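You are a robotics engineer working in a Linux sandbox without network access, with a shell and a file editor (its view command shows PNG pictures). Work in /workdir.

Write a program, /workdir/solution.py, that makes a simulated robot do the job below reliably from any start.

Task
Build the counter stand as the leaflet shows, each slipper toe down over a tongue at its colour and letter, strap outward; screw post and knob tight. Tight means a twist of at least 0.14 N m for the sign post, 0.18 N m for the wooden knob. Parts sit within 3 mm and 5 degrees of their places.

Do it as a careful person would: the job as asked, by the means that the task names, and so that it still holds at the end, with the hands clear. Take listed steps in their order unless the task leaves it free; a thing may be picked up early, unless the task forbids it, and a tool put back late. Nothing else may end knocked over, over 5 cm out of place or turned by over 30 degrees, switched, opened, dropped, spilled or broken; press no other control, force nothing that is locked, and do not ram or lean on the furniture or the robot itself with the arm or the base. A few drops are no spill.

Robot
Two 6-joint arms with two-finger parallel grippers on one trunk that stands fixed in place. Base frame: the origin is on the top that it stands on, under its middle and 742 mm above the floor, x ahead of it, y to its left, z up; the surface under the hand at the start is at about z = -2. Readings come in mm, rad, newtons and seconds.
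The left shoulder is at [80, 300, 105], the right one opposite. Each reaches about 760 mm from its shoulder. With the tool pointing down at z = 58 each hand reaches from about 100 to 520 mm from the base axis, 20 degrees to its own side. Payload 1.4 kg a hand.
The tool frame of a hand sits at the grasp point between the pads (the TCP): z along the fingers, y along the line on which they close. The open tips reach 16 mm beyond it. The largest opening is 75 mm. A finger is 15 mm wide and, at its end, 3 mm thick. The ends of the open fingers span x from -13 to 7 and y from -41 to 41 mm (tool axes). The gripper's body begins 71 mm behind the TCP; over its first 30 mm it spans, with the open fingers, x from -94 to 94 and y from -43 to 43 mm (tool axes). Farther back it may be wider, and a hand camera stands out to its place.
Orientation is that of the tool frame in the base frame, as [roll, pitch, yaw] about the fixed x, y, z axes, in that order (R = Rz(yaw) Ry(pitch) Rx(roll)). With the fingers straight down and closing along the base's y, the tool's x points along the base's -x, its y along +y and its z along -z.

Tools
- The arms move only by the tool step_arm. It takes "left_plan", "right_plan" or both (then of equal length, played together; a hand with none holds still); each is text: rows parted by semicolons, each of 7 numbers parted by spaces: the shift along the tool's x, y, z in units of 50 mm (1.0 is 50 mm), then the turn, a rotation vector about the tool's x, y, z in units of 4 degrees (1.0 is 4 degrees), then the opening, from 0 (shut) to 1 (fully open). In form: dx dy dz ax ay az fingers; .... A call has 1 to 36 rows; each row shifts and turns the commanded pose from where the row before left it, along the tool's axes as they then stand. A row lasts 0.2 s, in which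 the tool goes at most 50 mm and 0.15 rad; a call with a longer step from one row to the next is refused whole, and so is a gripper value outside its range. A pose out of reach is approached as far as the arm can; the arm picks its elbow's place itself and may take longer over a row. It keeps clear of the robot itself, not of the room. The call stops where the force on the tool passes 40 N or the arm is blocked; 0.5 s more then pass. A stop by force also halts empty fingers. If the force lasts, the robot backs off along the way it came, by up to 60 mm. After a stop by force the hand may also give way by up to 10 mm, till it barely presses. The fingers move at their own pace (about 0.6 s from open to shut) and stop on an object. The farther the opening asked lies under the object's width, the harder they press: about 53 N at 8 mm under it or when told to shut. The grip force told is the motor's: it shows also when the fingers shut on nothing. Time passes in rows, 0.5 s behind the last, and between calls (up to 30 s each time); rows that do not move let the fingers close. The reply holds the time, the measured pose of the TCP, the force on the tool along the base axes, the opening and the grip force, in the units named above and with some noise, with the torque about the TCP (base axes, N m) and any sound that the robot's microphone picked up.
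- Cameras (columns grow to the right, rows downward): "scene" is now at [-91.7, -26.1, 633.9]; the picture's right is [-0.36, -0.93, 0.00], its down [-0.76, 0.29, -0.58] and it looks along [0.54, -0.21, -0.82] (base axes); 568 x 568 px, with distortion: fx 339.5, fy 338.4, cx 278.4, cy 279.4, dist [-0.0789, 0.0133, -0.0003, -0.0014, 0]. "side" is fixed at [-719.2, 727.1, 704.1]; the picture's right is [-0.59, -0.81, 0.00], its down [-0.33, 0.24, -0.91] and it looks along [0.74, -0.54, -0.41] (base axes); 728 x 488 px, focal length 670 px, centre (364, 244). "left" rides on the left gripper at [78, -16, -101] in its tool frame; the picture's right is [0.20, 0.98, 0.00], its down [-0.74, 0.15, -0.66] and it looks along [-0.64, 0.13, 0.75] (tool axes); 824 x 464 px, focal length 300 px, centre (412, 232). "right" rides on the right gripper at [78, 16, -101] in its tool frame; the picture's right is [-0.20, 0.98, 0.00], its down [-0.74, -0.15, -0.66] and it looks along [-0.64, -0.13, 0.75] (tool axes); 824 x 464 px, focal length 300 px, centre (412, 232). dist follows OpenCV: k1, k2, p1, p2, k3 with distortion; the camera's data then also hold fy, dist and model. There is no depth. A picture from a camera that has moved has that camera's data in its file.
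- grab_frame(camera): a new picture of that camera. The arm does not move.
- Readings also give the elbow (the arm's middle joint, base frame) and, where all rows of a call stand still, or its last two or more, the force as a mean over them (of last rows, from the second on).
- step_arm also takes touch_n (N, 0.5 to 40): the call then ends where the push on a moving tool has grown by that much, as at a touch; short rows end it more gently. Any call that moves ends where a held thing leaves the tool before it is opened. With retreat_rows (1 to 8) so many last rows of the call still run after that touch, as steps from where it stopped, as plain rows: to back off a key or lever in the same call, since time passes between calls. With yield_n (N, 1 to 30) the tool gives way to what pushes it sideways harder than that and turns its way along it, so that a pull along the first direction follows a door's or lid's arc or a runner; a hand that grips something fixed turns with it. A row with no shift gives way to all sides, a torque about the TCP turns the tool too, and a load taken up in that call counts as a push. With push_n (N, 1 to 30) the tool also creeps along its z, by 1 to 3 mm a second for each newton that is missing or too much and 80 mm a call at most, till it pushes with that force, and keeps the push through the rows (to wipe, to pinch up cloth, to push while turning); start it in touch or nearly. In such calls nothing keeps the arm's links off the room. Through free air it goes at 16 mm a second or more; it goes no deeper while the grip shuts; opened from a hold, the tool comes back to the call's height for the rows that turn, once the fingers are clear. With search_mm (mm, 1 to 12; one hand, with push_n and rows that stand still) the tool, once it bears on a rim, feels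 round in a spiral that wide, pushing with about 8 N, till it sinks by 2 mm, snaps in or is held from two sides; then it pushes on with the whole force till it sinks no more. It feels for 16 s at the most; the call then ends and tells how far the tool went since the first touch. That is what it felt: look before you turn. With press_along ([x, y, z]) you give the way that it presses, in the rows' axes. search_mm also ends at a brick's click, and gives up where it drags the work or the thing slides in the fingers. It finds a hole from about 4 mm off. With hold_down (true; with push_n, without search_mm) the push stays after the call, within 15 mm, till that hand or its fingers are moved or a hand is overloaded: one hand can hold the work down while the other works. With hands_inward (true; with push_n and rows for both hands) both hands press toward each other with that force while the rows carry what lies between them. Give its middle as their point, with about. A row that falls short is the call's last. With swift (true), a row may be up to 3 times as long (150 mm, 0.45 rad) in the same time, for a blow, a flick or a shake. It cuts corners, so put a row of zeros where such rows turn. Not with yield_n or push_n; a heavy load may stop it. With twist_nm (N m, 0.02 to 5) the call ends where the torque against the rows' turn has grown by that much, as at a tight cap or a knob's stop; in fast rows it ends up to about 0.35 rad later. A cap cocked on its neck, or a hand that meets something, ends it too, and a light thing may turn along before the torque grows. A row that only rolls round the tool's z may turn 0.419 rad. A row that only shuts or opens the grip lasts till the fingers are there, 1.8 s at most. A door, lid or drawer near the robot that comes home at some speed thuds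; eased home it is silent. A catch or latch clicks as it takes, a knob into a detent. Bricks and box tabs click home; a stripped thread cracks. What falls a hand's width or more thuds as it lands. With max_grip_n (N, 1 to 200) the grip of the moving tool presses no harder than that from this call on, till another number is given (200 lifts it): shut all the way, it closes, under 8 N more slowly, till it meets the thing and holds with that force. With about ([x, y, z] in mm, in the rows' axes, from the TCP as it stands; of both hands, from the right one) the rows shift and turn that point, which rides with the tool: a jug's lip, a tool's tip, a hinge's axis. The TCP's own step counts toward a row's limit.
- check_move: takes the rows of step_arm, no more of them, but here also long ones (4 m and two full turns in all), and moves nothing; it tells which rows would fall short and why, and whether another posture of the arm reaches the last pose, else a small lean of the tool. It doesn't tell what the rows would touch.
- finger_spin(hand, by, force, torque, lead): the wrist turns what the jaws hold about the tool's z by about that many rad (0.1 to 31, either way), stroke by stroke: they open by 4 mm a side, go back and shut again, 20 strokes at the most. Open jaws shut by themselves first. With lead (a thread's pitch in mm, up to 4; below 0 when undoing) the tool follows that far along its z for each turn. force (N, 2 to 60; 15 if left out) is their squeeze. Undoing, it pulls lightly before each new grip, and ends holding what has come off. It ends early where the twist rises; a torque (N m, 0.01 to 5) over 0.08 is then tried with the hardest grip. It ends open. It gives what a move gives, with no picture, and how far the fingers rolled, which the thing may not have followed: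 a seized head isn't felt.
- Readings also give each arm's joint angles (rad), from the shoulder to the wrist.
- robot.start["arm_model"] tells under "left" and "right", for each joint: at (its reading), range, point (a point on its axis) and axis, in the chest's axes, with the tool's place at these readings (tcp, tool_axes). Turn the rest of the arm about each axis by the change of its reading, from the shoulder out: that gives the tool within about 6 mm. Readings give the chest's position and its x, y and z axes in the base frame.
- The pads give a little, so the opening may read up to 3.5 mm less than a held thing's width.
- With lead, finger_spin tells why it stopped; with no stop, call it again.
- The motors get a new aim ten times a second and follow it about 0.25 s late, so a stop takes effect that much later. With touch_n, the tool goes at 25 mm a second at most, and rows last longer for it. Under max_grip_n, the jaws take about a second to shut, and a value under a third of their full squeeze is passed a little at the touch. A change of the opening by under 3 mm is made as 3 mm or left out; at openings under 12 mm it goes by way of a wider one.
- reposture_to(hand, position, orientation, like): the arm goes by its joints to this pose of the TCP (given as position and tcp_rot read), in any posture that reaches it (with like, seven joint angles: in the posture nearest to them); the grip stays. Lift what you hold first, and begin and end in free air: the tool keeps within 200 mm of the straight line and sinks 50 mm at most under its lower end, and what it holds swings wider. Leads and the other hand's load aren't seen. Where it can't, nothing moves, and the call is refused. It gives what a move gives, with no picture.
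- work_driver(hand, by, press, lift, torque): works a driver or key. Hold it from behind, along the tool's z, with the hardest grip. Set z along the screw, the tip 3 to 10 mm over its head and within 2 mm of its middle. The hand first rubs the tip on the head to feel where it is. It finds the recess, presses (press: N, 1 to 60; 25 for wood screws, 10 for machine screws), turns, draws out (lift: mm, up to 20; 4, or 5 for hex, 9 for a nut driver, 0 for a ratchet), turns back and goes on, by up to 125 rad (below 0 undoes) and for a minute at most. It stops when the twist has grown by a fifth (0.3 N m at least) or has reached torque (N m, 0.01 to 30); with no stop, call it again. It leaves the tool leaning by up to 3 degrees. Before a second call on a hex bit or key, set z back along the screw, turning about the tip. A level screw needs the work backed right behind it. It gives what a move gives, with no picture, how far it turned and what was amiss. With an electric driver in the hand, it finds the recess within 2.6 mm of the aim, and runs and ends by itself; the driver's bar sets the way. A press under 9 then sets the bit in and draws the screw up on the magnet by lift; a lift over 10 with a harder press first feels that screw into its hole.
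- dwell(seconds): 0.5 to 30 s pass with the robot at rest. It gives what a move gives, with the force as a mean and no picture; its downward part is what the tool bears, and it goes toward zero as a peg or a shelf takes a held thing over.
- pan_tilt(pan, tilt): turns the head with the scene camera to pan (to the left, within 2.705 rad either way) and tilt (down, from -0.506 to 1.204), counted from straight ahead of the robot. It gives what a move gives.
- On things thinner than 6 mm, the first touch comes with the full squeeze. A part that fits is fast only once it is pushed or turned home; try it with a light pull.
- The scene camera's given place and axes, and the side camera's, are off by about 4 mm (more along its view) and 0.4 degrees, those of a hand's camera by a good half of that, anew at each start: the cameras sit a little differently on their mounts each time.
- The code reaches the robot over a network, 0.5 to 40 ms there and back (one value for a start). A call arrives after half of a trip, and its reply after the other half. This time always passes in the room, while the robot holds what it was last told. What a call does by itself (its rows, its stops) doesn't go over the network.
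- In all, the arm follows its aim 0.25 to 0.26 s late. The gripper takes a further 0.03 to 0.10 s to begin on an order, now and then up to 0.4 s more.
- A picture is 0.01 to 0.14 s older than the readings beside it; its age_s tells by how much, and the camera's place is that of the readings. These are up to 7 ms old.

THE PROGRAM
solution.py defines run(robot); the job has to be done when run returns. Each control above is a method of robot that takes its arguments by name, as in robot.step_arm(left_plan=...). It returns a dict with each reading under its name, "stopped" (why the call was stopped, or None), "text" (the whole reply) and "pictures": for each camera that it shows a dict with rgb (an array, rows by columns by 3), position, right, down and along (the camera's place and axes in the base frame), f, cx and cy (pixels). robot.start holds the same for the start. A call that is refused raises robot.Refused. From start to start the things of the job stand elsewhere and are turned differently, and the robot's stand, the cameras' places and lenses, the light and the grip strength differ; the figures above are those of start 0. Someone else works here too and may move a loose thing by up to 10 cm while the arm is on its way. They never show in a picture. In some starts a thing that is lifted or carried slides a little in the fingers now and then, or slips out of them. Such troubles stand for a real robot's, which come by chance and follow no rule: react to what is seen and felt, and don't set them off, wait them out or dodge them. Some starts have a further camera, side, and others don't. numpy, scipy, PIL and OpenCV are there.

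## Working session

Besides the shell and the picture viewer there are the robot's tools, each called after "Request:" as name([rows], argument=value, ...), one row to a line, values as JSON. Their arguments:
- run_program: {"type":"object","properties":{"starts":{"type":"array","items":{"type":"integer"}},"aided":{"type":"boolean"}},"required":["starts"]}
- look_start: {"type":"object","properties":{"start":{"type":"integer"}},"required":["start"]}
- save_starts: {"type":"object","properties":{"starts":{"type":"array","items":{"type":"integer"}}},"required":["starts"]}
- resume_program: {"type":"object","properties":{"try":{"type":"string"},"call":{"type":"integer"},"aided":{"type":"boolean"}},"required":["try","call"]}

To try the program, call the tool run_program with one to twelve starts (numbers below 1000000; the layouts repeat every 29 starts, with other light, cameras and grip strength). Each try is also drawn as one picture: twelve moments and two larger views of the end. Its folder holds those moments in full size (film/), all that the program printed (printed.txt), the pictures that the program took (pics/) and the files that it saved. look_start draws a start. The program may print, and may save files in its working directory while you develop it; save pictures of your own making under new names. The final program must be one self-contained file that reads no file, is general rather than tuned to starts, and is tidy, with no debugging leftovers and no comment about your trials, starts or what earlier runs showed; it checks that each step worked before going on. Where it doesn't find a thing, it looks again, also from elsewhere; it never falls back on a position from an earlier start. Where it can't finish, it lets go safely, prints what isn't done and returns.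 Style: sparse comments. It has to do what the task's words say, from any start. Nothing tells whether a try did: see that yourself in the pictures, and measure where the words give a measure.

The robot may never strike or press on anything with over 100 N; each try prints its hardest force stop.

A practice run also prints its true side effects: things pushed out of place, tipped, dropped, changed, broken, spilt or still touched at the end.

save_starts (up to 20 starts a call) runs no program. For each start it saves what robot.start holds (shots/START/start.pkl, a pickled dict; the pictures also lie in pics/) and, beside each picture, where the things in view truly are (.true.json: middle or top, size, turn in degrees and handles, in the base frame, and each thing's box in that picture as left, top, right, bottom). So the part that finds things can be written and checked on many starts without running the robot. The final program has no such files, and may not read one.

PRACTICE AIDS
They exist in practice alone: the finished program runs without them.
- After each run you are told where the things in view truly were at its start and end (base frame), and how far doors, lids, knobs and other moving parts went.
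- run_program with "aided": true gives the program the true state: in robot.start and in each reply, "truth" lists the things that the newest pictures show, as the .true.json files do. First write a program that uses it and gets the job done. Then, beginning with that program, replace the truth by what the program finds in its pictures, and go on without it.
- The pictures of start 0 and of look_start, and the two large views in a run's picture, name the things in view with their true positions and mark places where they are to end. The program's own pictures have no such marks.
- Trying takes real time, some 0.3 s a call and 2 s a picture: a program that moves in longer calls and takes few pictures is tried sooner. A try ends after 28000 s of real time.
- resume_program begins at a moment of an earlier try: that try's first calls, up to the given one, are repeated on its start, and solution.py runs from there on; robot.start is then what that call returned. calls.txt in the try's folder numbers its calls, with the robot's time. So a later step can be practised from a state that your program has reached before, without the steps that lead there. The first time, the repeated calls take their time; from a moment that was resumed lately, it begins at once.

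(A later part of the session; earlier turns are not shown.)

```bash
cd /workdir; grep -v ' pic ' runs/007_start18/log.txt | cut -c1-420 | head -60
```

```text
   7.2 left mount 0.99 [-1.51 4.6 3.37 0. 0. -0. ]
   8.6 left mount 1.00 [-0.31 0.1 0.33 0. -0. -0. ]
  12.5   base left True 203 0.96 [-0.02 -0. -0.01 0. -0.01 0.01] 1.27
  20.5   base left True 214 0.94 [ 0.02 -0.03 0. 0.03 -0.01 -0.01] 6.15
  23.6   base left True 214 0.97 [ 0.05 -0.09 0.03 0.07 0.03 0.01] 6.05
  30.1   base left True 242 0.97 [-0.12 -0.04 -0.08 0.01 0.03 0.01] 17.11
  35.6   base left True 243 0.96 [-0.06 -0.09 0.02 0. -0.03 -0.05] 19.53
  39.2   base left True 221 0.95 [ 0.02 -0.04 -0. 0.04 -0.01 -0. ] 4.86
  45.5 right mount 0.99 [-2.39 0.99 2.35 -0. -0. 0. ]
  46.9 right mount 0.99 [-0.91 -0.22 1.29 -0. -0. 0. ]
  53.6   base right True 246 0.98 [-0.01 -0.07 -0. 0.03 -0. 0. ] 1.69
  63.1   base right True 183 0.95 [ 0.03 0.01 0.08 -0.02 -0.02 0.01] 23.72
  65.8   base right True 203 0.96 [ 0.06 -0.11 -0.03 0.08 0.04 -0.01] 7.24
  74.5   base right True 249 0.97 [-0. -0.01 -0.01 -0.01 -0.01 0.01] 25.89
  76.9   base right True 235 0.98 [ 0.01 -0.09 0.06 -0.01 -0.03 0. ] 9.14
  79.9   base right True 267 0.98 [ 0.04 0.02 -0.07 0.03 -0. 0.03] 33.23
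  87.6 [ -6.47 -2.37 18.81 -16.47 26.19 33.04 -0.  -0.  0.  0.01  0.  -0. -4037.99 467.3 -4424.99  0.61 -1.19  1.18  0.  -0.53 -1.  0.15 -0.  0. ] [ 2.53 17.71 -6.95 -3.73  3.98 -57.43  0.  0.  -0.  -0.  0.  -0. -1226.29 146.18 -3394.57  0.96 -1.44 -0.15  0.  -0.52 -0.42 -0.85 -0.  0. ] [373.93 207.65 18.56 -1.71] -98.09 {'name': 'stand base', 'centre': [375.0, 205.0, 14.0], 'size': [250.0, 250.0, 40.0], 'yaw': -98.0
 275.9   base left True 264 0.97 [-0.57 0.81 0.04 -0.01 -0.02 0.01] 7.35
 275.9 target 5
 277.6    settle [ -9.35 -1.74 -6.64 14.7 2.39 -11.03] [10.17 2.21 6.67 16.14 0.52 17.26] [ -2.38 -10.33 -9.57 8.16 8.06 -0.06] [-0.41 -0.51 -0.7 ]
 278.7    settle [ 0.74 -0.79 -0.73 -0.47 1.76 5.55] [ 5.35 -0.5 4.8 2.15 2.49 3.36] [ 3.59 -11.62 -5.5 -7.93 7.34 8.98] [ 1.06 -0.68 0.85]
 279.9    settle [ 0.35 -0.83 4.1 0.87 -0.77 3.38] [-0. 0.25 2.77 1.59 0.69 1.81] [ 2.59 -14.5 10.93 8.24 -7.28 10.56] [ 0.52 -0.31 0.38]
 281.0    settle [ 0.32 -0.85 2.15 0.16 -0.81 1.58] [ 0. -0. 0. 0. -0. 0.] [ 1.55 -17.4 13.08 4.94 -9.01 12.13] [ 0.54 -0.27 0.4 ]
 282.2    settle [ 0.3 -0.87 2.16 0.19 -0.85 0.64] [-0. 0.72 4.39 0. 0.06 1.17] [ 3.53 -19.6 12.5 2.49 -11.75 13.59] [-0.5 0.34 -0.48]
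 283.3    settle [ 0.26 -0.03 -2.21 -0.2 -0.89 -0.79] [-0. 0. 0.73 -0. 3.6 5.78] [ 3.87 -11.66 -7.78 0.93 -10.94 4.94] [-0.77 -0.15 -0.88]
 284.5    settle [ 0.23 -0.06 -2.19 -0.71 1.8 4.99] [ 0. -0. 1.34 0.6 5.21 5.93] [ 0.69 -8.57 -8.7 -8.84 5.53 13.86] [-0.24 0.38 -0.24]
 284.5   base left True 268 0.97 [-0.39 -0.01 0.09 -0.06 -0.07 -0.11] 2.91
 284.5 target 2
 286.4    settle [ 17.8 2.02 -13.34 -2.65 -5.92 20.09] [15.33 5.5 8.81 3.29 0.73 19.63] [ 8.82 6.12 -13.33 -8.4 -12.39 15.51] [-0.76 0.26 -1.56]
 287.5    settle [ 3.09 -3.55 -4.48 0.47 -5.74 0.4 ] [6.4 0.93 6.07 3.65 5.64 1.97] [ 7.94 -13.42 -11.73 6.42 -13.68 15.14] [ 0.07 0.77 -0.52]
 288.7    settle [-2.49 -3.59 1.63 -2.36 0.22 -1.6 ] [ 8.75 2.08 2.11 3.54 -0. 11.06] [ -0.4 -15.2 9.11 -8.01 -7.66 3.85] [-0.06 -1.3 -0.67]
 290.0    settle [ 2.73 -1.81 0.34 0.41 0.68 9.42] [5.81 4.75 0. 1.06 3.26 6.95] [ 9.86 -12.26 5.31 6.57 3.02 18.81] [0.16 0.72 1. ]
 291.2    settle [-1.6 2.91 0.21 0.17 -2.66 2.44] [ 5.63 2.98 -0. 0. 6.44 7.71] [ 2.08 7.25 3.68 1.44 -11.5 14.74] [-0.51 -0.65 0.23]
 292.3    settle [ 2.43 1.1 0.24 -2.24 2.4 -5.29] [7.72 4.35 0. 0.47 2.97 9.1 ] [ 9.57 4.  1.88 -10.59 3.75 3.81] [-0.25 0.97 -0.97]
 293.5    settle [-3.51 -3.29 0.26 -2.16 0.66 3.78] [ 6.23 0.36 -0. 3.66 4.44 6.84] [ 0.88 -16.4 1.87 -9.41 -0.03 12.89] [ 0.51 0.19 -0.31]
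 293.5   base left True 254 0.97 [-0.37 0.41 0.09 0.01 -0.05 -0.03] 3.17
 293.5 target 1
 294.7    settle [ 3.57 -4.75 -1.07 1.96 -3.64 -0.43] [ 4.96 2.77 1.02 10.05 0.84 12.65] [ 6.81 -19.22 -8.85 1.51 -10.  6.62] [-1.45 -0.18 -0.77]
 296.3    settle [ 3.12 -2.84 -0.01 -7.15 -3.76 12.2 ] [3.43 5.04 0. 3.16 4.16 9.91] [ 6.91 -17.05 -3.92 -13.6 -10.36 10.11] [-0.65 0.4 0.82]
 297.4    settle [-0.47 2.15 1.42 -4.83 -0.45 3.47] [6.15 4.82 2.14 5.88 1.52 1.34] [ -2.01 8.13 8.88 -12.55 -9.3 12.24] [ 0.17 -0.63 -0.47]
 298.6    settle [ 1.14 -1.51 0.1 1.11 1. 1.07] [ 6.64 3.91 -0. 1.24 2.12 2.91] [ 6.4 -15.85 5.86 2.17 6.08 11.44] [0.16 0.08 0.34]
 299.7    settle [-0.56 1.19 0.13 0.69 0.42 -1.06] [ 5.53 3.85 0. -1.14 1.65 7.38] [-2.03 6.66 2.18 4. 4.85 5.37] [ 0.07 -0.04 -0.56]
 300.9    settle [-0.06 -1.5 -0.65 1.11 -1.29 5.35] [0. 1.83 3.66 7.01 0.94 2.41] [ 1.59 -16.72 -6.64 0.55 -11.25 15.58] [-0.54 -0.49 0.34]
 302.1    settle [ 2.7 -0.89 2.23 -5.04 -1.35 2.92] [ 6.41 1.99 4.68 9.6 0.27 10.9 ] [ 7.69 -15.62 7.22 -8.79 -13.  8.8 ] [0.44 0.11 0.09]
 302.1   base left True 251 0.97 [-0.71 0.07 -0.17 -0.07 -0.13 0.07] 8.16
 303.9 line [-0.22 -0.18 -1.22] [ 5.9 7.31 11.19 -12.52 -4.61 -3.57]
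 305.5 line [-1.16 0.37 -0.81] [ 5.55 -8.07 9.2 -14.89 -6.44 9.61]
 307.0 line [-0.83 0.28 -1.3 ] [ 4.71 4.87 10.46 -14.78 -7.92 9.44]
 308.8 line [-0.84 0.29 -0.16] [ 5.21 -16.27 -6.96 1.55 -7.66 11.61]
 310.5 line [-0.44 0.09 -0.52] [ 3.74 -17.4 -7.25 3.99 -7.73 10.06]
 312.3 line [-0.8 0.31 -0.54] [ 4.53 -16.14 -8.62 3.72 -7.83 10.45]
 316.8   base left True 240 0.97 [ 0.45 -0.34 -0.68 -0.18 0.15 -0.05] 3.50
 316.8 target 5
 319.1    settle [-31.9 30.25 -19.48 -24.33 13.7 -31.84] [35.05 30.33 11.24 24.62 10.81 37.67] [ -5.05 12.62 -17.85 -8.51 8.49 0.23] [-2.07 0.11 -2.59]
 320.5    settle [-1.77 -0.31 -8.93 0.23 2.88 5.81] [ 5.61 0. 12.76 -0. 9.31 6.65] [ -1.21 8.04 -14.26 -4.9 2.06 5.96] [ 0.94 -0.53 0.44]
 321.8    settle [ 3.86 -0.37 3.56 0.32 -6.42 0.35] [ 6.61 -0. 10.16 -0. 3.06 0. ] [ 5.46 4.54 3.  2. -10.56 3.48] [-0.55 -0.24 -2.07]
 323.0    settle [ 2.28 -0.41 -5.84 5.31 -4.98 0.26] [ 0.26 3. 1.01 2.63 0.97 -0. ] [ 7.47 -8.02 -19.89 12.29 -14.57 6.58] [-0.48 -0.09 -0.9 ]
 324.1    settle [ 0.96 1.55 -4.85 3.48 -2.42 3.54] [4.21 2.14 5.55 0.36 4.27 0.78] [ 5.9 13.23 -20. 15.41 -14.31 10.54] [1. 0.64 0.95]
 325.3    settle [-2.16 0.56 0.67 3.1 1.84 3.54] [6.05 2.57 6.51 8.96 1.5 7.13] [-2.33 11.22 -2.83 11.2 2.4 7.38] [-2.69 0.17 -3.16]
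 326.4    settle [-1.09 -2.04 -5.89 -5.71 0.33 -3.17] [ 0.74 2.61 9.07 4.38 -0. 3.19] [ -2.68 -8.65 -17.61 -10.64 2.52 -1.19] [0.18 0.1 0.36]
```

```bash
cd /workdir && ls -la . dev runs && wc -l dev/*.py
```

```text
.:
total 84
drwxr-xr-x  9 agent agent  4096 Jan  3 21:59 .
drwxr-xr-x 22 root  root   4096 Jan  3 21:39 ..
drwxr-xr-x  2 agent agent  4096 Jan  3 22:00 __pycache__
drwxr-xr-x  2 agent agent  4096 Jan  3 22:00 dev
drwxr-xr-x  2 agent agent  4096 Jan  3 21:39 pics
drwxr-xr-x 10 agent agent  4096 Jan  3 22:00 runs
drwxr-xr-x 31 agent agent  4096 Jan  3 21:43 shots
-rw-r--r--  1 agent agent 43786 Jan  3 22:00 solution.py
drwxr-xr-x  3 agent agent  4096 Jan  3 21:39 start0
drwxr-xr-x  2 agent agent  4096 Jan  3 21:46 v

dev:
total 4756
drwxr-xr-x 2 agent agent    4096 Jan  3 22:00 .
drwxr-xr-x 9 agent agent    4096 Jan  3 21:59 ..
-rw-r--r-- 1 agent agent   16127 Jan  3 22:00 arm.py
-rw-r--r-- 1 agent agent     252 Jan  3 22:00 build.sh
-rw-r--r-- 1 agent agent 4743071 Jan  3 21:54 cal.pkl
-rw-r--r-- 1 agent agent     851 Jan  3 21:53 cal1.py
-rw-r--r-- 1 agent agent    1218 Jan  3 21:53 cal2.py
-rw-r--r-- 1 agent agent    1837 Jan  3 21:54 cal3.py
-rw-r--r-- 1 agent agent    1888 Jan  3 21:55 cal4.py
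-rw-r--r-- 1 agent agent     917 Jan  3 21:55 cal5.py
-rw-r--r-- 1 agent agent    2209 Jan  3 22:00 devtools.py
-rw-r--r-- 1 agent agent    3394 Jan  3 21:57 fing.py
-rw-r--r-- 1 agent agent    1900 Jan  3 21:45 geo.py
-rw-r--r-- 1 agent agent    2808 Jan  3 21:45 kin.py
-rw-r--r-- 1 agent agent     934 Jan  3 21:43 lay.py
-rw-r--r-- 1 agent agent    2017 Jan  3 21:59 lib.py
-rw-r--r-- 1 agent agent    3505 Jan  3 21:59 models.py
-rw-r--r-- 1 agent agent     653 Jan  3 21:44 mont.py
-rw-r--r-- 1 agent agent    5639 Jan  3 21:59 plan.py
-rw-r--r-- 1 agent agent    1493 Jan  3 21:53 see.py
-rw-r--r-- 1 agent agent    1892 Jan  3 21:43 t1.py
-rw-r--r-- 1 agent agent    3305 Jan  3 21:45 t2.py
-rw-r--r-- 1 agent agent    2995 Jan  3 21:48 t3.py
-rw-r--r-- 1 agent agent    2034 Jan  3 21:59 t4.py
-rw-r--r-- 1 agent agent     708 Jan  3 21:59 tboot.py
-rw-r--r-- 1 agent agent    2095 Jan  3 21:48 tlib.py
-rw-r--r-- 1 agent agent    7333 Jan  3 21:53 vis.py

runs:
total 40
drwxr-xr-x 10 agent agent 4096 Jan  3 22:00 .
drwxr-xr-x  9 agent agent 4096 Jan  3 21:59 ..
drwxr-xr-x  3 agent agent 4096 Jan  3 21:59 003_start0
drwxr-xr-x  4 agent agent 4096 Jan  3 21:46 004_start17
drwxr-xr-x  2 agent agent 4096 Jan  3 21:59 005_start17
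drwxr-xr-x  2 agent agent 4096 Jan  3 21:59 005_start4
drwxr-xr-x  2 agent agent 4096 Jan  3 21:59 005_start6
drwxr-xr-x  5 agent agent 4096 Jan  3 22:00 006_start18
drwxr-xr-x  5 agent agent 4096 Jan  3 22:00 006_start20
drwxr-xr-x  5 agent agent 4096 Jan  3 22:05 007_start18
  347 dev/arm.py
   15 dev/cal1.py
   22 dev/cal2.py
   29 dev/cal3.py
   29 dev/cal4.py
   20 dev/cal5.py
   42 dev/devtools.py
   60 dev/fing.py
   92 dev/geo.py
   68 dev/kin.py
   13 dev/lay.py
   38 dev/lib.py
   78 dev/models.py
   15 dev/mont.py
  129 dev/plan.py
   32 dev/see.py
   40 dev/t1.py
   59 dev/t2.py
   55 dev/t3.py
   29 dev/t4.py
   12 dev/tboot.py
   41 dev/tlib.py
  168 dev/vis.py
 1433 total
```

```bash
cd /workdir/dev && cat build.sh geo.py kin.py plan.py
```

```text
cd /workdir/dev; for f in geo kin plan vis models see arm job; do [ -f $f.py ] && { cat $f.py; echo; echo; }; done > ../solution.py; cat devtools.py "$@" >> ../solution.py; echo "run = safe(run)" >> ../solution.py; python3 -m py_compile ../solution.py
import cv2
import numpy as np
from scipy import ndimage, optimize
from scipy.spatial.transform import Rotation as Rot

UP = np.array([0.0, 0.0, 1.0])
DEG = np.pi / 180


def unit(v):
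    v = np.asarray(v, float)
    return v / np.linalg.norm(v)


def cross(a, b):
    return np.array([a[1] * b[2] - a[2] * b[1], a[2] * b[0] - a[0] * b[2], a[0] * b[1] - a[1] * b[0]])


def rot(v):
    if a < 1e-12:
        return np.eye(3)
    x, y, z = np.asarray(v) / a
    K = np.array([[0, -z, y], [z, 0, -x], [-y, x, 0]])
    return np.eye(3) + np.sin(a) * K + (1 - np.cos(a)) * K @ K


def rotvec(R):
    v = 0.5 * np.array([R[2, 1] - R[1, 2], R[0, 2] - R[2, 0], R[1, 0] - R[0, 1]])
    s, c = np.linalg.norm(v), 0.5 * (np.trace(R) - 1)
    if s < 1e-6:
        return v if c > 0 else Rot.from_matrix(R).as_rotvec()
    return v * (np.arctan2(s, c) / s)


def rz(a):
    return rot([0, 0, a])


def pose(R=None, p=None):
    T = np.eye(4)
    if R is not None:
        T[:3, :3] = R
    if p is not None:
        T[:3, 3] = p
    return T


def inv(T):
    return pose(T[:3, :3].T, -T[:3, :3].T @ T[:3, 3])


def at(T, p):
    return np.asarray(p, float) @ T[:3, :3].T + T[:3, 3]


def axes(z, y):
    z = unit(z)
    y = unit(y - np.dot(y, z) * z)
    return np.column_stack([cross(y, z), y, z])


def wrap(a):
    return (a + np.pi) % (2 * np.pi) - np.pi


def rx(a):
    return rot([a, 0, 0])


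def ry(a):
    return rot([0, a, 0])


def shifted(T, d):
    return pose(T[:3, :3], T[:3, 3] + d)


def heading(v):
    return float(np.arctan2(v[1], v[0]))


def polar(a):
    return np.array([np.cos(a), np.sin(a), 0.0])


def blend(A, B, t):
    return pose(rot(rotvec(B[:3, :3] @ A[:3, :3].T) * t) @ A[:3, :3], A[:3, 3] * (1 - t) + B[:3, 3] * t)


def apart(A, B):
    return float(np.linalg.norm(A[:3, 3] - B[:3, 3])), float(np.linalg.norm(rotvec(A[:3, :3] @ B[:3, :3].T)))
# Kinematics. Joints are counted alike for both arms: yaw, shoulder, elbow, wrist pitch, wrist yaw, roll.

TOOL0 = np.array([[0, 0, 1], [0, 1, 0], [-1, 0, 0.0]])
LINKS = np.array([[20, 0, 105], [0, 0, 264], [245, 0, 60], [74, 0, 0], [0, 0, 0], [166.3, 0, -44]], float)
AXIS = (2, 1, 1, 1, 2, 0)
ZERO = np.array([0, 0, np.pi / 2, 0, 0, 0])


def spin(k, a):
    R = np.zeros(a.shape + (3, 3))
    i, j = (k + 1) % 3, (k + 2) % 3
    R[..., k, k] = 1
    R[..., i, i] = R[..., j, j] = np.cos(a)
    R[..., j, i] = np.sin(a)
    R[..., i, j] = -R[..., j, i]
    return R


class Chain:
    def __init__(self, name):
        self.side = 1 if name == "right" else -1
        self.foot = np.array([60.0, -300.0 * self.side, 0.0])
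        self.lo = np.array([-2.58, -1.535, 0.3, -1.535, -1.535, -2.059])
        self.hi = np.array([2.58, 2.059, 3.0, 1.535, 1.535, 2.059])

    def frames(self, q):
        """Axes of each link and place of its far end; q may be a stack of postures."""
        q = np.asarray(q, float) - ZERO
        R, p, Rs, ps = np.eye(3), self.foot, [], []
        for j in range(6):
            R = R @ spin(AXIS[j], q[..., j])
            p = p + R @ LINKS[j]
            Rs.append(R)
            ps.append(p)
        return Rs, ps

    def fk(self, q):
        Rs, ps = self.frames(q)
        T = np.zeros(ps[5].shape[:-1] + (4, 4))
        T[..., :3, :3], T[..., :3, 3], T[..., 3, 3] = Rs[5] @ TOOL0, ps[5], 1
        return T

    def jac(self, q):
        Rs, ps = self.frames(q)
        roots = [self.foot] + ps[:5]
        return np.array([np.r_[cross(Rs[j][:, AXIS[j]], ps[5] - roots[j]), Rs[j][:, AXIS[j]]] for j in range(6)]).T

    def ik(self, T):
        """Joint angles, and the room left to the nearest joint limit (below 0: out of reach)."""
        R = T[..., :3, :3] @ TOOL0.T
        w = T[..., :3, 3] - R @ LINKS[5] - self.foot
        yaw, r = np.arctan2(w[..., 1], w[..., 0]), np.hypot(w[..., 0], w[..., 1])
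        R = spin(2, -yaw) @ R
        swing = np.arcsin(np.clip(R[..., 1, 0], -1, 1))
        pitch = np.arctan2(-R[..., 2, 0], R[..., 0, 0])
        roll = np.arctan2(-R[..., 1, 2], R[..., 1, 1])
        x, z = r - 20 - 74 * np.cos(pitch), w[..., 2] - 105 + 74 * np.sin(pitch)
        d, a, b = np.hypot(x, z), 264.0, np.hypot(245, 60)
        c = (d * d - a * a - b * b) / (2 * a * b)
        bend = np.arccos(np.clip(c, -1, 1))
        q2 = np.arctan2(x, z) - np.arctan2(b * np.sin(bend), a + b * np.cos(bend))
        q3 = bend + np.arctan2(60, 245)
        q = np.stack([yaw, q2, q3, wrap(pitch + np.pi / 2 - q2 - q3), swing, roll], -1)
        room = np.minimum(self.room(q), (r - 60) / 200)
        return q, np.where(np.abs(c) > 1, np.minimum(room, 1 - np.abs(c)), room)

    def room(self, q):
        return np.minimum(q - self.lo, self.hi - q).min(-1)
# Collision model and path search. The arm is a set of balls; things are boxes and upright drums.

def balls(a, b, r, n, r2=None):
    return np.column_stack([np.linspace(a, b, n), np.linspace(r, r if r2 is None else r2, n)])


def box(T, half):
    return T, np.array(half, float), False


def drum(T, radius, z0, z1):
    return T @ pose(p=[0, 0, (z0 + z1) / 2]), np.array([radius, radius, (z1 - z0) / 2]), True


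def solid_distance(solid, P):
    T, half, round_ = solid
    d = np.abs((P - T[:3, 3]) @ T[:3, :3])
    if round_:
        d = np.stack([np.hypot(d[..., 0], d[..., 1]) - half[0], d[..., 2] - half[2]], -1)
    else:
        d = d - half
    out = np.maximum(d, 0)
    return np.sqrt((out * out).sum(-1)) + np.minimum(d.max(-1), 0)


ARM_BALLS = {
    1: balls([0, 0, -220], [0, 0, 0], 45, 6, 55),
    2: np.vstack([balls([-200, 0, 0], [-170, 0, 0], 50, 2), balls([-130, 0, 0], [0, 0, 0], 38, 5, 42)]),
    3: np.array([[-35, 0, 35, 34], [0, 0, 65, 42], [0, 0, 0, 38]], float),
}


PALM_BALLS = np.vstack([balls([-44, 0, -140], [-44, 0, -108], 36, 2), balls([-24, -30, -84], [-24, 30, -84], 20, 3),
                        balls([-64, -30, -84], [-64, 30, -84], 20, 3), balls([0, 0, -112], [55, 0, -104], 12, 4, 20),
                        [[82, -12, -105, 24], [82, 12, -105, 24]]])
FINGER_BALLS = np.vstack([balls([4, 1.5, 12], [2, 3, -10], 4.5, 4, 6), balls([-7, 1.5, 10], [-21, 3, -11], 4.5, 4, 6),
                          balls([-1, 5, -22], [-5, 10, -58], 9, 3, 15), balls([-25, 5, -22], [-58, 10, -66], 9, 4, 17),
                          [[-25, 10, -52, 14]]])


def hand_balls(gap):
    finger = FINGER_BALLS + [0, gap / 2, 0, 0]
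    return np.vstack([PALM_BALLS, finger, finger * [1, -1, 1, 1]])


def arm_balls(chain, q, hand):
    Rs, ps = chain.frames(q)
    parts = [(Rs[j], ps[j], b) for j, b in ARM_BALLS.items()] + [(Rs[5] @ TOOL0, ps[5], hand)]
    P = np.concatenate([b[:, :3] @ np.swapaxes(R, -1, -2) + p[..., None, :] for R, p, b in parts], -2)
    return P, np.concatenate([b[:, 3] for _, _, b in parts])


class Space:
    """What one arm, with what it holds, has to keep clear of."""

    def __init__(self, chain, hand, solids, other, floor):
        self.chain, self.hand, self.solids, self.other, self.floor = chain, hand, solids, other, floor
        self.column = drum(pose(p=chain.foot), 62, -20, 150)

    def clearance(self, q, cap=60.0):
        P, r = arm_balls(self.chain, np.atleast_2d(q), self.hand)
        d = np.minimum(P[..., 2] - self.floor - r, cap)
        flat, radii, best = P.reshape(-1, 3), np.tile(r, len(P)), d.reshape(-1)
        for solid in self.solids:
            off = flat - solid[0][:3, 3]
            near = np.flatnonzero(np.einsum("ij,ij->i", off, off) < (np.linalg.norm(solid[1]) + radii + cap) ** 2)
            if len(near):
                best[near] = np.minimum(best[near], solid_distance(solid, flat[near]) - radii[near])
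        d = best.reshape(d.shape).min(1)
        n = len(self.hand)
        d = np.minimum(d, (solid_distance(self.column, P[:, -n:]) - r[-n:]).min(1))
        own = np.linalg.norm(P[:, -n:, None] - P[:, None, :5], axis=-1) - r[-n:, None] - r[:5]
        Q, s = self.other
        gaps = np.sqrt(np.maximum((P * P).sum(-1)[..., None] - 2 * P @ Q.T + (Q * Q).sum(-1), 0)) - r[:, None] - s
        return np.minimum(d, np.minimum(own.min((1, 2)) + 10, gaps.min((1, 2)) - 10))

    def free(self, a, b, margin, ends):
        q = np.linspace(a, b, int(travel(a, b) / 9) + 2)
        need = np.full(len(q), float(margin))
        for end, has in ends:
            need = np.minimum(need, has - 1 + 0.12 * travel(q, end))
        return all((self.clearance(q[k::4], margin + 1) >= need[k::4]).all() for k in range(min(4, len(q))))

    def path(self, a, b, margin, rounds=500):
        ends = [(q, self.clearance(q)[0]) for q in (a, b)]
        if self.free(a, b, margin, ends):
            return [a, b]
        rng = np.random.default_rng(0)
        trees = [([a], [-1]), ([b], [-1])]
        lo = np.maximum(np.minimum(a, b) - [0.7, 0.9, 0.9, 1.0, 0.7, 0.7], self.chain.lo + 0.03)
        hi = np.minimum(np.maximum(a, b) + [0.7, 0.3, 0.7, 0.7, 0.7, 0.7], self.chain.hi - 0.03)

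        def grow(tree, goal, steps):
            nodes, parents = tree
            k = int(np.argmin(travel(np.array(nodes), goal)))
            for _ in range(steps):
                far = travel(nodes[k], goal)
                q = nodes[k] + (goal - nodes[k]) * min(1, 90 / max(far, 1e-6))
                if self.chain.ik(self.chain.fk(q))[1] < 0 or not self.free(nodes[k], q, margin, ends):
                    break
                nodes.append(q)
                parents.append(k)
                k = len(nodes) - 1
                if far <= 90:
                    return k, True
            return k, False

        def branch(tree, k):
            return [] if k < 0 else branch(tree, tree[1][k]) + [tree[0][k]]

        for i in range(rounds):
            one, two = trees[i % 2], trees[1 - i % 2]
            k, _ = grow(one, rng.uniform(lo, hi), 3)
            m, met = grow(two, one[0][k], 40)
            if met:
                way = branch(one, k) + branch(two, m)[::-1]
                return self.shorten(way[::-1] if i % 2 else way, margin, ends)
        return None

    def shorten(self, way, margin, ends):
        out, i = [way[0]], 0
        while i < len(way) - 1:
            i = next((j for j in range(len(way) - 1, i + 1, -1) if self.free(way[i], way[j], margin, ends)), i + 1)
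            out.append(way[i])
        return out


def travel(a, b):
    return np.linalg.norm((a - b) * [480, 450, 380, 240, 180, 110], axis=-1)
```

```bash
cd /workdir/dev && cat vis.py models.py see.py
```

```text
# Pictures and model fitting.

HUES = {"orange": (26, 12, 0.42), "purple": (263, 28, 0.15), "teal": (176, 22, 0.24), "pink": (349, 18, 0.22),
        "wood": (32, 13, 0.25)}


def ramp(x, a, b):
    return np.clip((x - a) / (b - a), 0, 1)


def sample(img, uv):
    uv = np.clip(uv, -9, 9000).astype(np.float32)
    return cv2.remap(img, uv[..., 0], uv[..., 1], cv2.INTER_LINEAR, borderMode=cv2.BORDER_REPLICATE)


def colour_cast(rgb):
    x = rgb[::4, ::4].reshape(-1, 3)
    x = np.log(x[(x.max(1) < 245) & (x.min(1) > 35)].astype(float))
    c, m = x - x.mean(1, keepdims=True), np.zeros(3)
    for r in (0.3, 0.15, 0.08, 0.08):
        near = np.linalg.norm(c - m, axis=1) < r
        if near.sum() > 50:
            m = np.median(c[near], 0)
    return m


class View:
    def __init__(self, pic, cast=None):
        rgb = np.asarray(pic["rgb"])
        self.rgb = rgb * np.exp(-(colour_cast(rgb) if cast is None else cast)).astype(np.float32)
        self.h, self.w = rgb.shape[:2]
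        self.f = np.array([pic["f"], pic.get("fy", pic["f"])], float)
        self.c = np.array([pic["cx"], pic["cy"]], float) - 0.5
        self.dist = np.array(pic.get("dist", np.zeros(5)), float)
        self.told = self.T = pose(axes(pic["along"], np.array(pic["down"], float)), pic["position"])
        self.hidden = np.zeros((self.h, self.w), bool)
        self.soft = cv2.GaussianBlur(self.rgb, (0, 0), 0.7)
        self.hsv = cv2.cvtColor(cv2.GaussianBlur(self.rgb, (0, 0), 0.9), cv2.COLOR_RGB2HSV)
        self.maps = {}

    def map(self, name):
        """How much each pixel looks like the named colour."""
        if name not in self.maps:
            h, s, v = np.moveaxis(self.hsv, -1, 0)
            if name in ("dark", "light"):
                m = np.log(self.soft.mean(2) + 8) * (1.5 if name == "light" else -1.5)
            else:
                hue, width, sat = HUES[name]
                m = ramp(np.abs((h - hue + 180) % 360 - 180), width * 1.3, width * 0.7)
                m = m * ramp(s, sat * 0.7, sat * 1.3) * ramp(v, 10, 24)
            self.maps[name] = m.astype(np.float32)
        return self.maps[name]

    def pixels(self, P):
        z = np.maximum(P[..., 2], 5.0)
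        x, y = P[..., 0] / z, P[..., 1] / z
        if self.dist.any():
            k1, k2, p1, p2, k3 = self.dist
            r = np.minimum(x * x + y * y, 3.0)
            x, y = x * k + 2 * p1 * x * y + p2 * (r + 2 * x * x), y * k + 2 * p2 * x * y + p1 * (r + 2 * y * y)
        return np.stack([x, y], -1) * self.f + self.c

    def project(self, P):
        return self.pixels(at(inv(self.T), P))

    def rays(self, uv):
        xy = (np.asarray(uv, float).reshape(-1, 2) - self.c) / self.f
        if self.dist.any():
            xy = cv2.undistortPoints(xy[:, None], np.eye(3), self.dist)[:, 0]
        return np.column_stack([xy, np.ones(len(xy))]) @ self.T[:3, :3].T

    def on_level(self, uv, z):
        d = self.rays(uv)
        return self.T[:3, 3] + d * ((z - self.T[2, 3]) / np.minimum(d[:, 2:], -1e-3))

    def shows(self, uv, edge=2):
        u, v = uv[..., 0], uv[..., 1]
        ok = (u >= edge) & (u < self.w - 1 - edge) & (v >= edge) & (v < self.h - 1 - edge)
        return ok & ~self.hidden[np.where(ok, v + 0.5, 0).astype(int), np.where(ok, u + 0.5, 0).astype(int)]

    def hide(self, P, grow=3):
        """Leave out what lies behind the convex hull of these points (camera frame)."""
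        if (P[:, 2] > 20).any():
            mask = self.hidden.view(np.uint8)
            hull = cv2.convexHull(np.clip(self.pixels(P), -4000, 4000).round().astype(np.int32))
            cv2.fillConvexPoly(mask, hull, 1)
            cv2.polylines(mask, [hull], True, 1, 2 * grow)


def match_edges(view, M, outline, reach):
    """Seek the picture's edge across each outline point. M places the model in the camera frame."""
    found, shown = [], 0
    steps = np.arange(-np.ceil(reach) - 3, np.ceil(reach) + 3.1, 0.5)
    for colour, P, along, out in outline(inv(M)[:3, 3]):
        C = at(M, P)
        uv = view.pixels(C)
        t = view.pixels(C + 0.2 * along @ M[:3, :3].T) - uv
        t /= np.linalg.norm(t, axis=1, keepdims=True) + 1e-9
        n = t[:, ::-1] * [1, -1]
        n *= np.where(((view.pixels(C + 0.2 * out @ M[:3, :3].T) - uv) * n).sum(1) < 0, -1, 1)[:, None]
        keep = view.shows(uv) & (C[:, 2] > 20)
        if not keep.any():
            continue
        P, uv, t, n = P[keep], uv[keep], t[keep], n[keep]
        shown += len(P)
        line = uv[:, None] + steps[:, None] * n[:, None]
        rgb = sum(sample(view.soft, line + k * t[:, None]) for k in (-1, 0, 1)) / 3
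        like = sample(view.map(colour), line)
        slope = np.linalg.norm(rgb[:, 6:-4] - rgb[:, 4:-6], axis=2)
        drop = np.clip(like[:, 1:-9] - like[:, 9:-1], 0, 1)[:, 1:-1]
        a, b, c = slope[:, :-2], slope[:, 1:-1], slope[:, 2:]
        s = steps[6:-6]
        score = np.sqrt(b) * drop * (drop > 0.15) * (b >= a) * (b > c) * np.exp(-0.7 * (s / reach) ** 2)
        k, i = score.argmax(1), np.arange(len(P))
        a, b, c = a[i, k], b[i, k], c[i, k]
        hit = uv + n * (s[k] + 0.25 * (a - c) / np.minimum(a - 2 * b + c, -1e-6))[:, None]
        ok = (score[i, k] > 0.3) & view.shows(hit)
        found.append((P[ok], hit[ok], n[ok]))
    if not found:
        return np.zeros((0, 3)), np.zeros((0, 2)), np.zeros((0, 2)), 0
    return (*map(np.vstack, zip(*found)), shown)


def twist(x):
    return pose(rot(x[3:]), x[:3])


def untwist(T):
    return np.r_[T[:3, 3], rotvec(T[:3, :3])]


class Fit:
    """Pose of a model whose outline best meets the edges in the pictures.

    looks: (view, camera pose) pairs; spread: expected error of the first guess in mm and degrees, along the axes
    of the model or of the frame pivot within it."""

    def __init__(self, outline, looks, guess, spread, reaches=(8, 5, 3, 2), pivot=None):
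        A = np.eye(4) if pivot is None else pivot
        stiff = np.diag(1 / (np.maximum(spread, 1e-3) * np.array([1, 1, 1, DEG, DEG, DEG])) ** 2)
        nudge = np.array([1e-2] * 3 + [1e-4] * 3)
        x, H = np.zeros(6), stiff

        def place(x):
            return guess @ A @ twist(x) @ inv(A)

        def misses(x):
            T = place(x)
            return np.concatenate([((v.pixels(at(inv(C) @ T, P)) - hit) * n).sum(1)
                                   for (v, C), (P, hit, n, _) in zip(looks, pairs)])

        for reach in reaches:
            pairs = [match_edges(v, inv(C) @ place(x), outline, reach) for v, C in looks]
            for scale in (0.8, 0.4, 0.3):
                r = misses(x)
                J = np.array([(misses(x + d) - r) / e for d, e in zip(np.diag(nudge), nudge)]).T
                c = max(scale * reach, 0.6)
                w = 1 / (1 + (r / c) ** 2) ** 2 / max(1.0, 0.6 * reach) ** 2
                H = J.T @ (J * w[:, None]) + stiff
                x = x - np.linalg.solve(H, J.T @ (w * r) + stiff @ x)
        r = misses(x)
        self.x, self.T, self.pairs, self.info = x, place(x), pairs, H - stiff
        self.doubt = np.sqrt(np.diag(np.linalg.inv(H))) / [1, 1, 1, DEG, DEG, DEG]
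        self.shown = sum(p[3] for p in pairs)
        self.met = float(np.exp(-0.5 * (r / 1.2) ** 2).sum())
        self.share = self.met / max(self.shown, 1)
        self.misses = r
# Shapes of the parts (mm). An outline function takes the eye's place in the part's frame and gives groups of
# (colour, points, direction along the edge, direction out of the colour).

def polygon_edges(loop, step, trim=0.0):
    loop = np.array(loop, float)
    rows = []
    for a, b in zip(loop, np.roll(loop, -1, 0)):
        length, t = np.linalg.norm(b - a), unit(b - a)
        out = (a + b) / 2 - loop.mean(0)
        n = max(int((length - 2 * trim) / step), 1)
        for s in trim + (np.arange(n) + 0.5) / n * (length - 2 * trim):
            rows.append([a + s * t, t, unit(out - out.dot(t) * t)])
    return tuple(np.moveaxis(np.array(rows), 1, 0))


def corners(lo, hi):
    return np.array([[x, y, z] for x in (lo[0], hi[0]) for y in (lo[1], hi[1]) for z in (lo[2], hi[2])], float)


def ring(radius, z, n):
    a = np.arange(n) * 2 * np.pi / n
    out = np.column_stack([np.cos(a), np.sin(a), 0 * a])
    return out * radius + [0, 0, z], np.cross(UP, out), out


# The stand's frame lies in the middle of the base's top, x toward the first place.
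PLACES = [("purple", "R"), ("purple", "L"), ("teal", "R"), ("teal", "L"), ("orange", "R"), ("orange", "L")]
BASE_R, BASE_H, SLOT_R = 125.0, 28.0, 82.0


def patch(k, r0, r1, half, step, z=0.0):
    return polygon_edges(at(pose(rz(k * 60 * DEG)), [[r0, -half, z], [r1, -half, z], [r1, half, z], [r0, half, z]]),
                         step, 2)


LABEL_EDGES = [(c, *map(np.vstack, zip(*[patch(k, 94, 118, 24, 5, 0.3) for k in range(6) if PLACES[k][0] == c])))
               for c in ("purple", "teal", "orange")]
SLOT_EDGES = [patch(k, SLOT_R - 2.4, SLOT_R + 2.4, 18.4, 4) for k in range(6)]


def base_outline(slots=range(6)):
    def outline(eye):
        P, t, out = ring(BASE_R - 0.15, 0, 120)
        far = ((eye - P) * out).sum(1) < 0
        groups = LABEL_EDGES + [("light", P[far], t[far], out[far])]
        if len(slots):
            groups.append(("dark", *map(np.vstack, zip(*[SLOT_EDGES[k] for k in slots]))))
        return groups
    return outline


# Finger edges of the right hand, y from the pad outward; the left hand is its mirror image.
FINGER_EDGES = {
    1: [([-13.9, -0.2, 8.9], [-42.1, 1.0, -31.0], -1), ([7.7, 1.9, 12.3], [7.7, 5.7, -8.7], 1),
        ([8.1, 7.1, -15.6], [8.1, 19.2, -44.5], 1)],
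    -1: [([-13.6, 0.8, 8.7], [-42.5, 1.0, -30.6], -1), ([8.1, 1.45, 12.3], [8.1, 5.25, -8.7], 1),
         ([8.4, 6.6, -15.8], [8.4, 18.7, -44.7], 1), ([-0.1, 0.2, 15.4], [-7.8, 0.2, 12.1], -1)]}


def finger_outline(side, gap):
    rows = []
    for s, edges in FINGER_EDGES.items():
        flip = np.array([1, s * side, 1])
        for a, b, out in edges:
            a, b = (np.array([a, b]) + [0, gap / 2, 0]) * flip
            if out > 0 or gap > 40:
                rows += [[p, unit(b - a), flip * [0, out, 0]] for p in np.linspace(a, b, int(np.linalg.norm(b - a) / 1.5))]
    return lambda eye: [("dark", *np.moveaxis(np.array(rows), 1, 0))]


def hand_hulls(side, gap):
    tip = [[8, 0, 16], [8, 2, 16], [-10, 0, 14], [-10, 2, 14], [8, 0, -12], [8, 6, -12], [-29, 0, -12], [-29, 6, -12]]
    hulls = [corners([-75, -46, -130], [-14, 46, -71])]
    for s, z in ((1, -62), (-1, -71)):
        root = tip[4:] + [[8, 21, -49], [9, 21, z], [10, 0, z], [-71, 0, -71], [-71, 21, -71]]
        plate = corners([-75, 0, -82], [-25, 21, -64]) if s > 0 else corners([-30, -31, -72], [8, 21, -63])
        hulls += [(np.array(h) + [0, gap / 2, 0]) * [1, s * side, 1] for h in (tip, root, plate)]
    return hulls
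def top_view(view, name, T, half, cell):
    g = np.arange(-half, half + cell / 2, cell)
    X, Y = np.meshgrid(g, g)
    C = at(inv(view.T) @ T, np.stack([X, Y, 0 * X], -1))
    uv = view.pixels(C)
    return sample(view.map(name), uv), view.shows(uv) & (C[..., 2] > 30)


def label_stamp(colour, turn, cell):
    n = int(130 / cell)
    stamp = np.zeros((2 * n + 1, 2 * n + 1), np.float32)
    for pad, value in ((7, -0.7), (0, 1)):
        for k in range(6):
            if PLACES[k][0] == colour:
                P = [[94 - pad, -24 - pad, 0], [118 + pad, -24 - pad, 0], [118 + pad, 24 + pad, 0], [94 - pad, 24 + pad, 0]]
                P = at(pose(rz(turn + k * 60 * DEG)), P)[:, :2] / cell + n
                cv2.fillConvexPoly(stamp, (P * 16).round().astype(np.int32), value, shift=4)
    return stamp


def seek_base(view, T, half, turns, cell=3.0):
    """Best match of the six labels in the plane of T, within half of its origin."""
    tops = {c: np.multiply(*top_view(view, c, T, half + 130, cell)) for c in ("purple", "teal", "orange")}
    best = (-1, T)
    for turn in turns:
        score = sum(np.sqrt(np.maximum(cv2.matchTemplate(top, label_stamp(c, turn, cell), cv2.TM_CCORR), 0))
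                    for c, top in tops.items()) * cell / (3 * 48)
        _, peak, _, where = cv2.minMaxLoc(score)
        if peak > best[0]:
            x, y = (np.array(where) + int(130 / cell)) * cell - half - 130
            best = (peak, T @ pose(rz(turn), [x, y, 0]))
    return best
```

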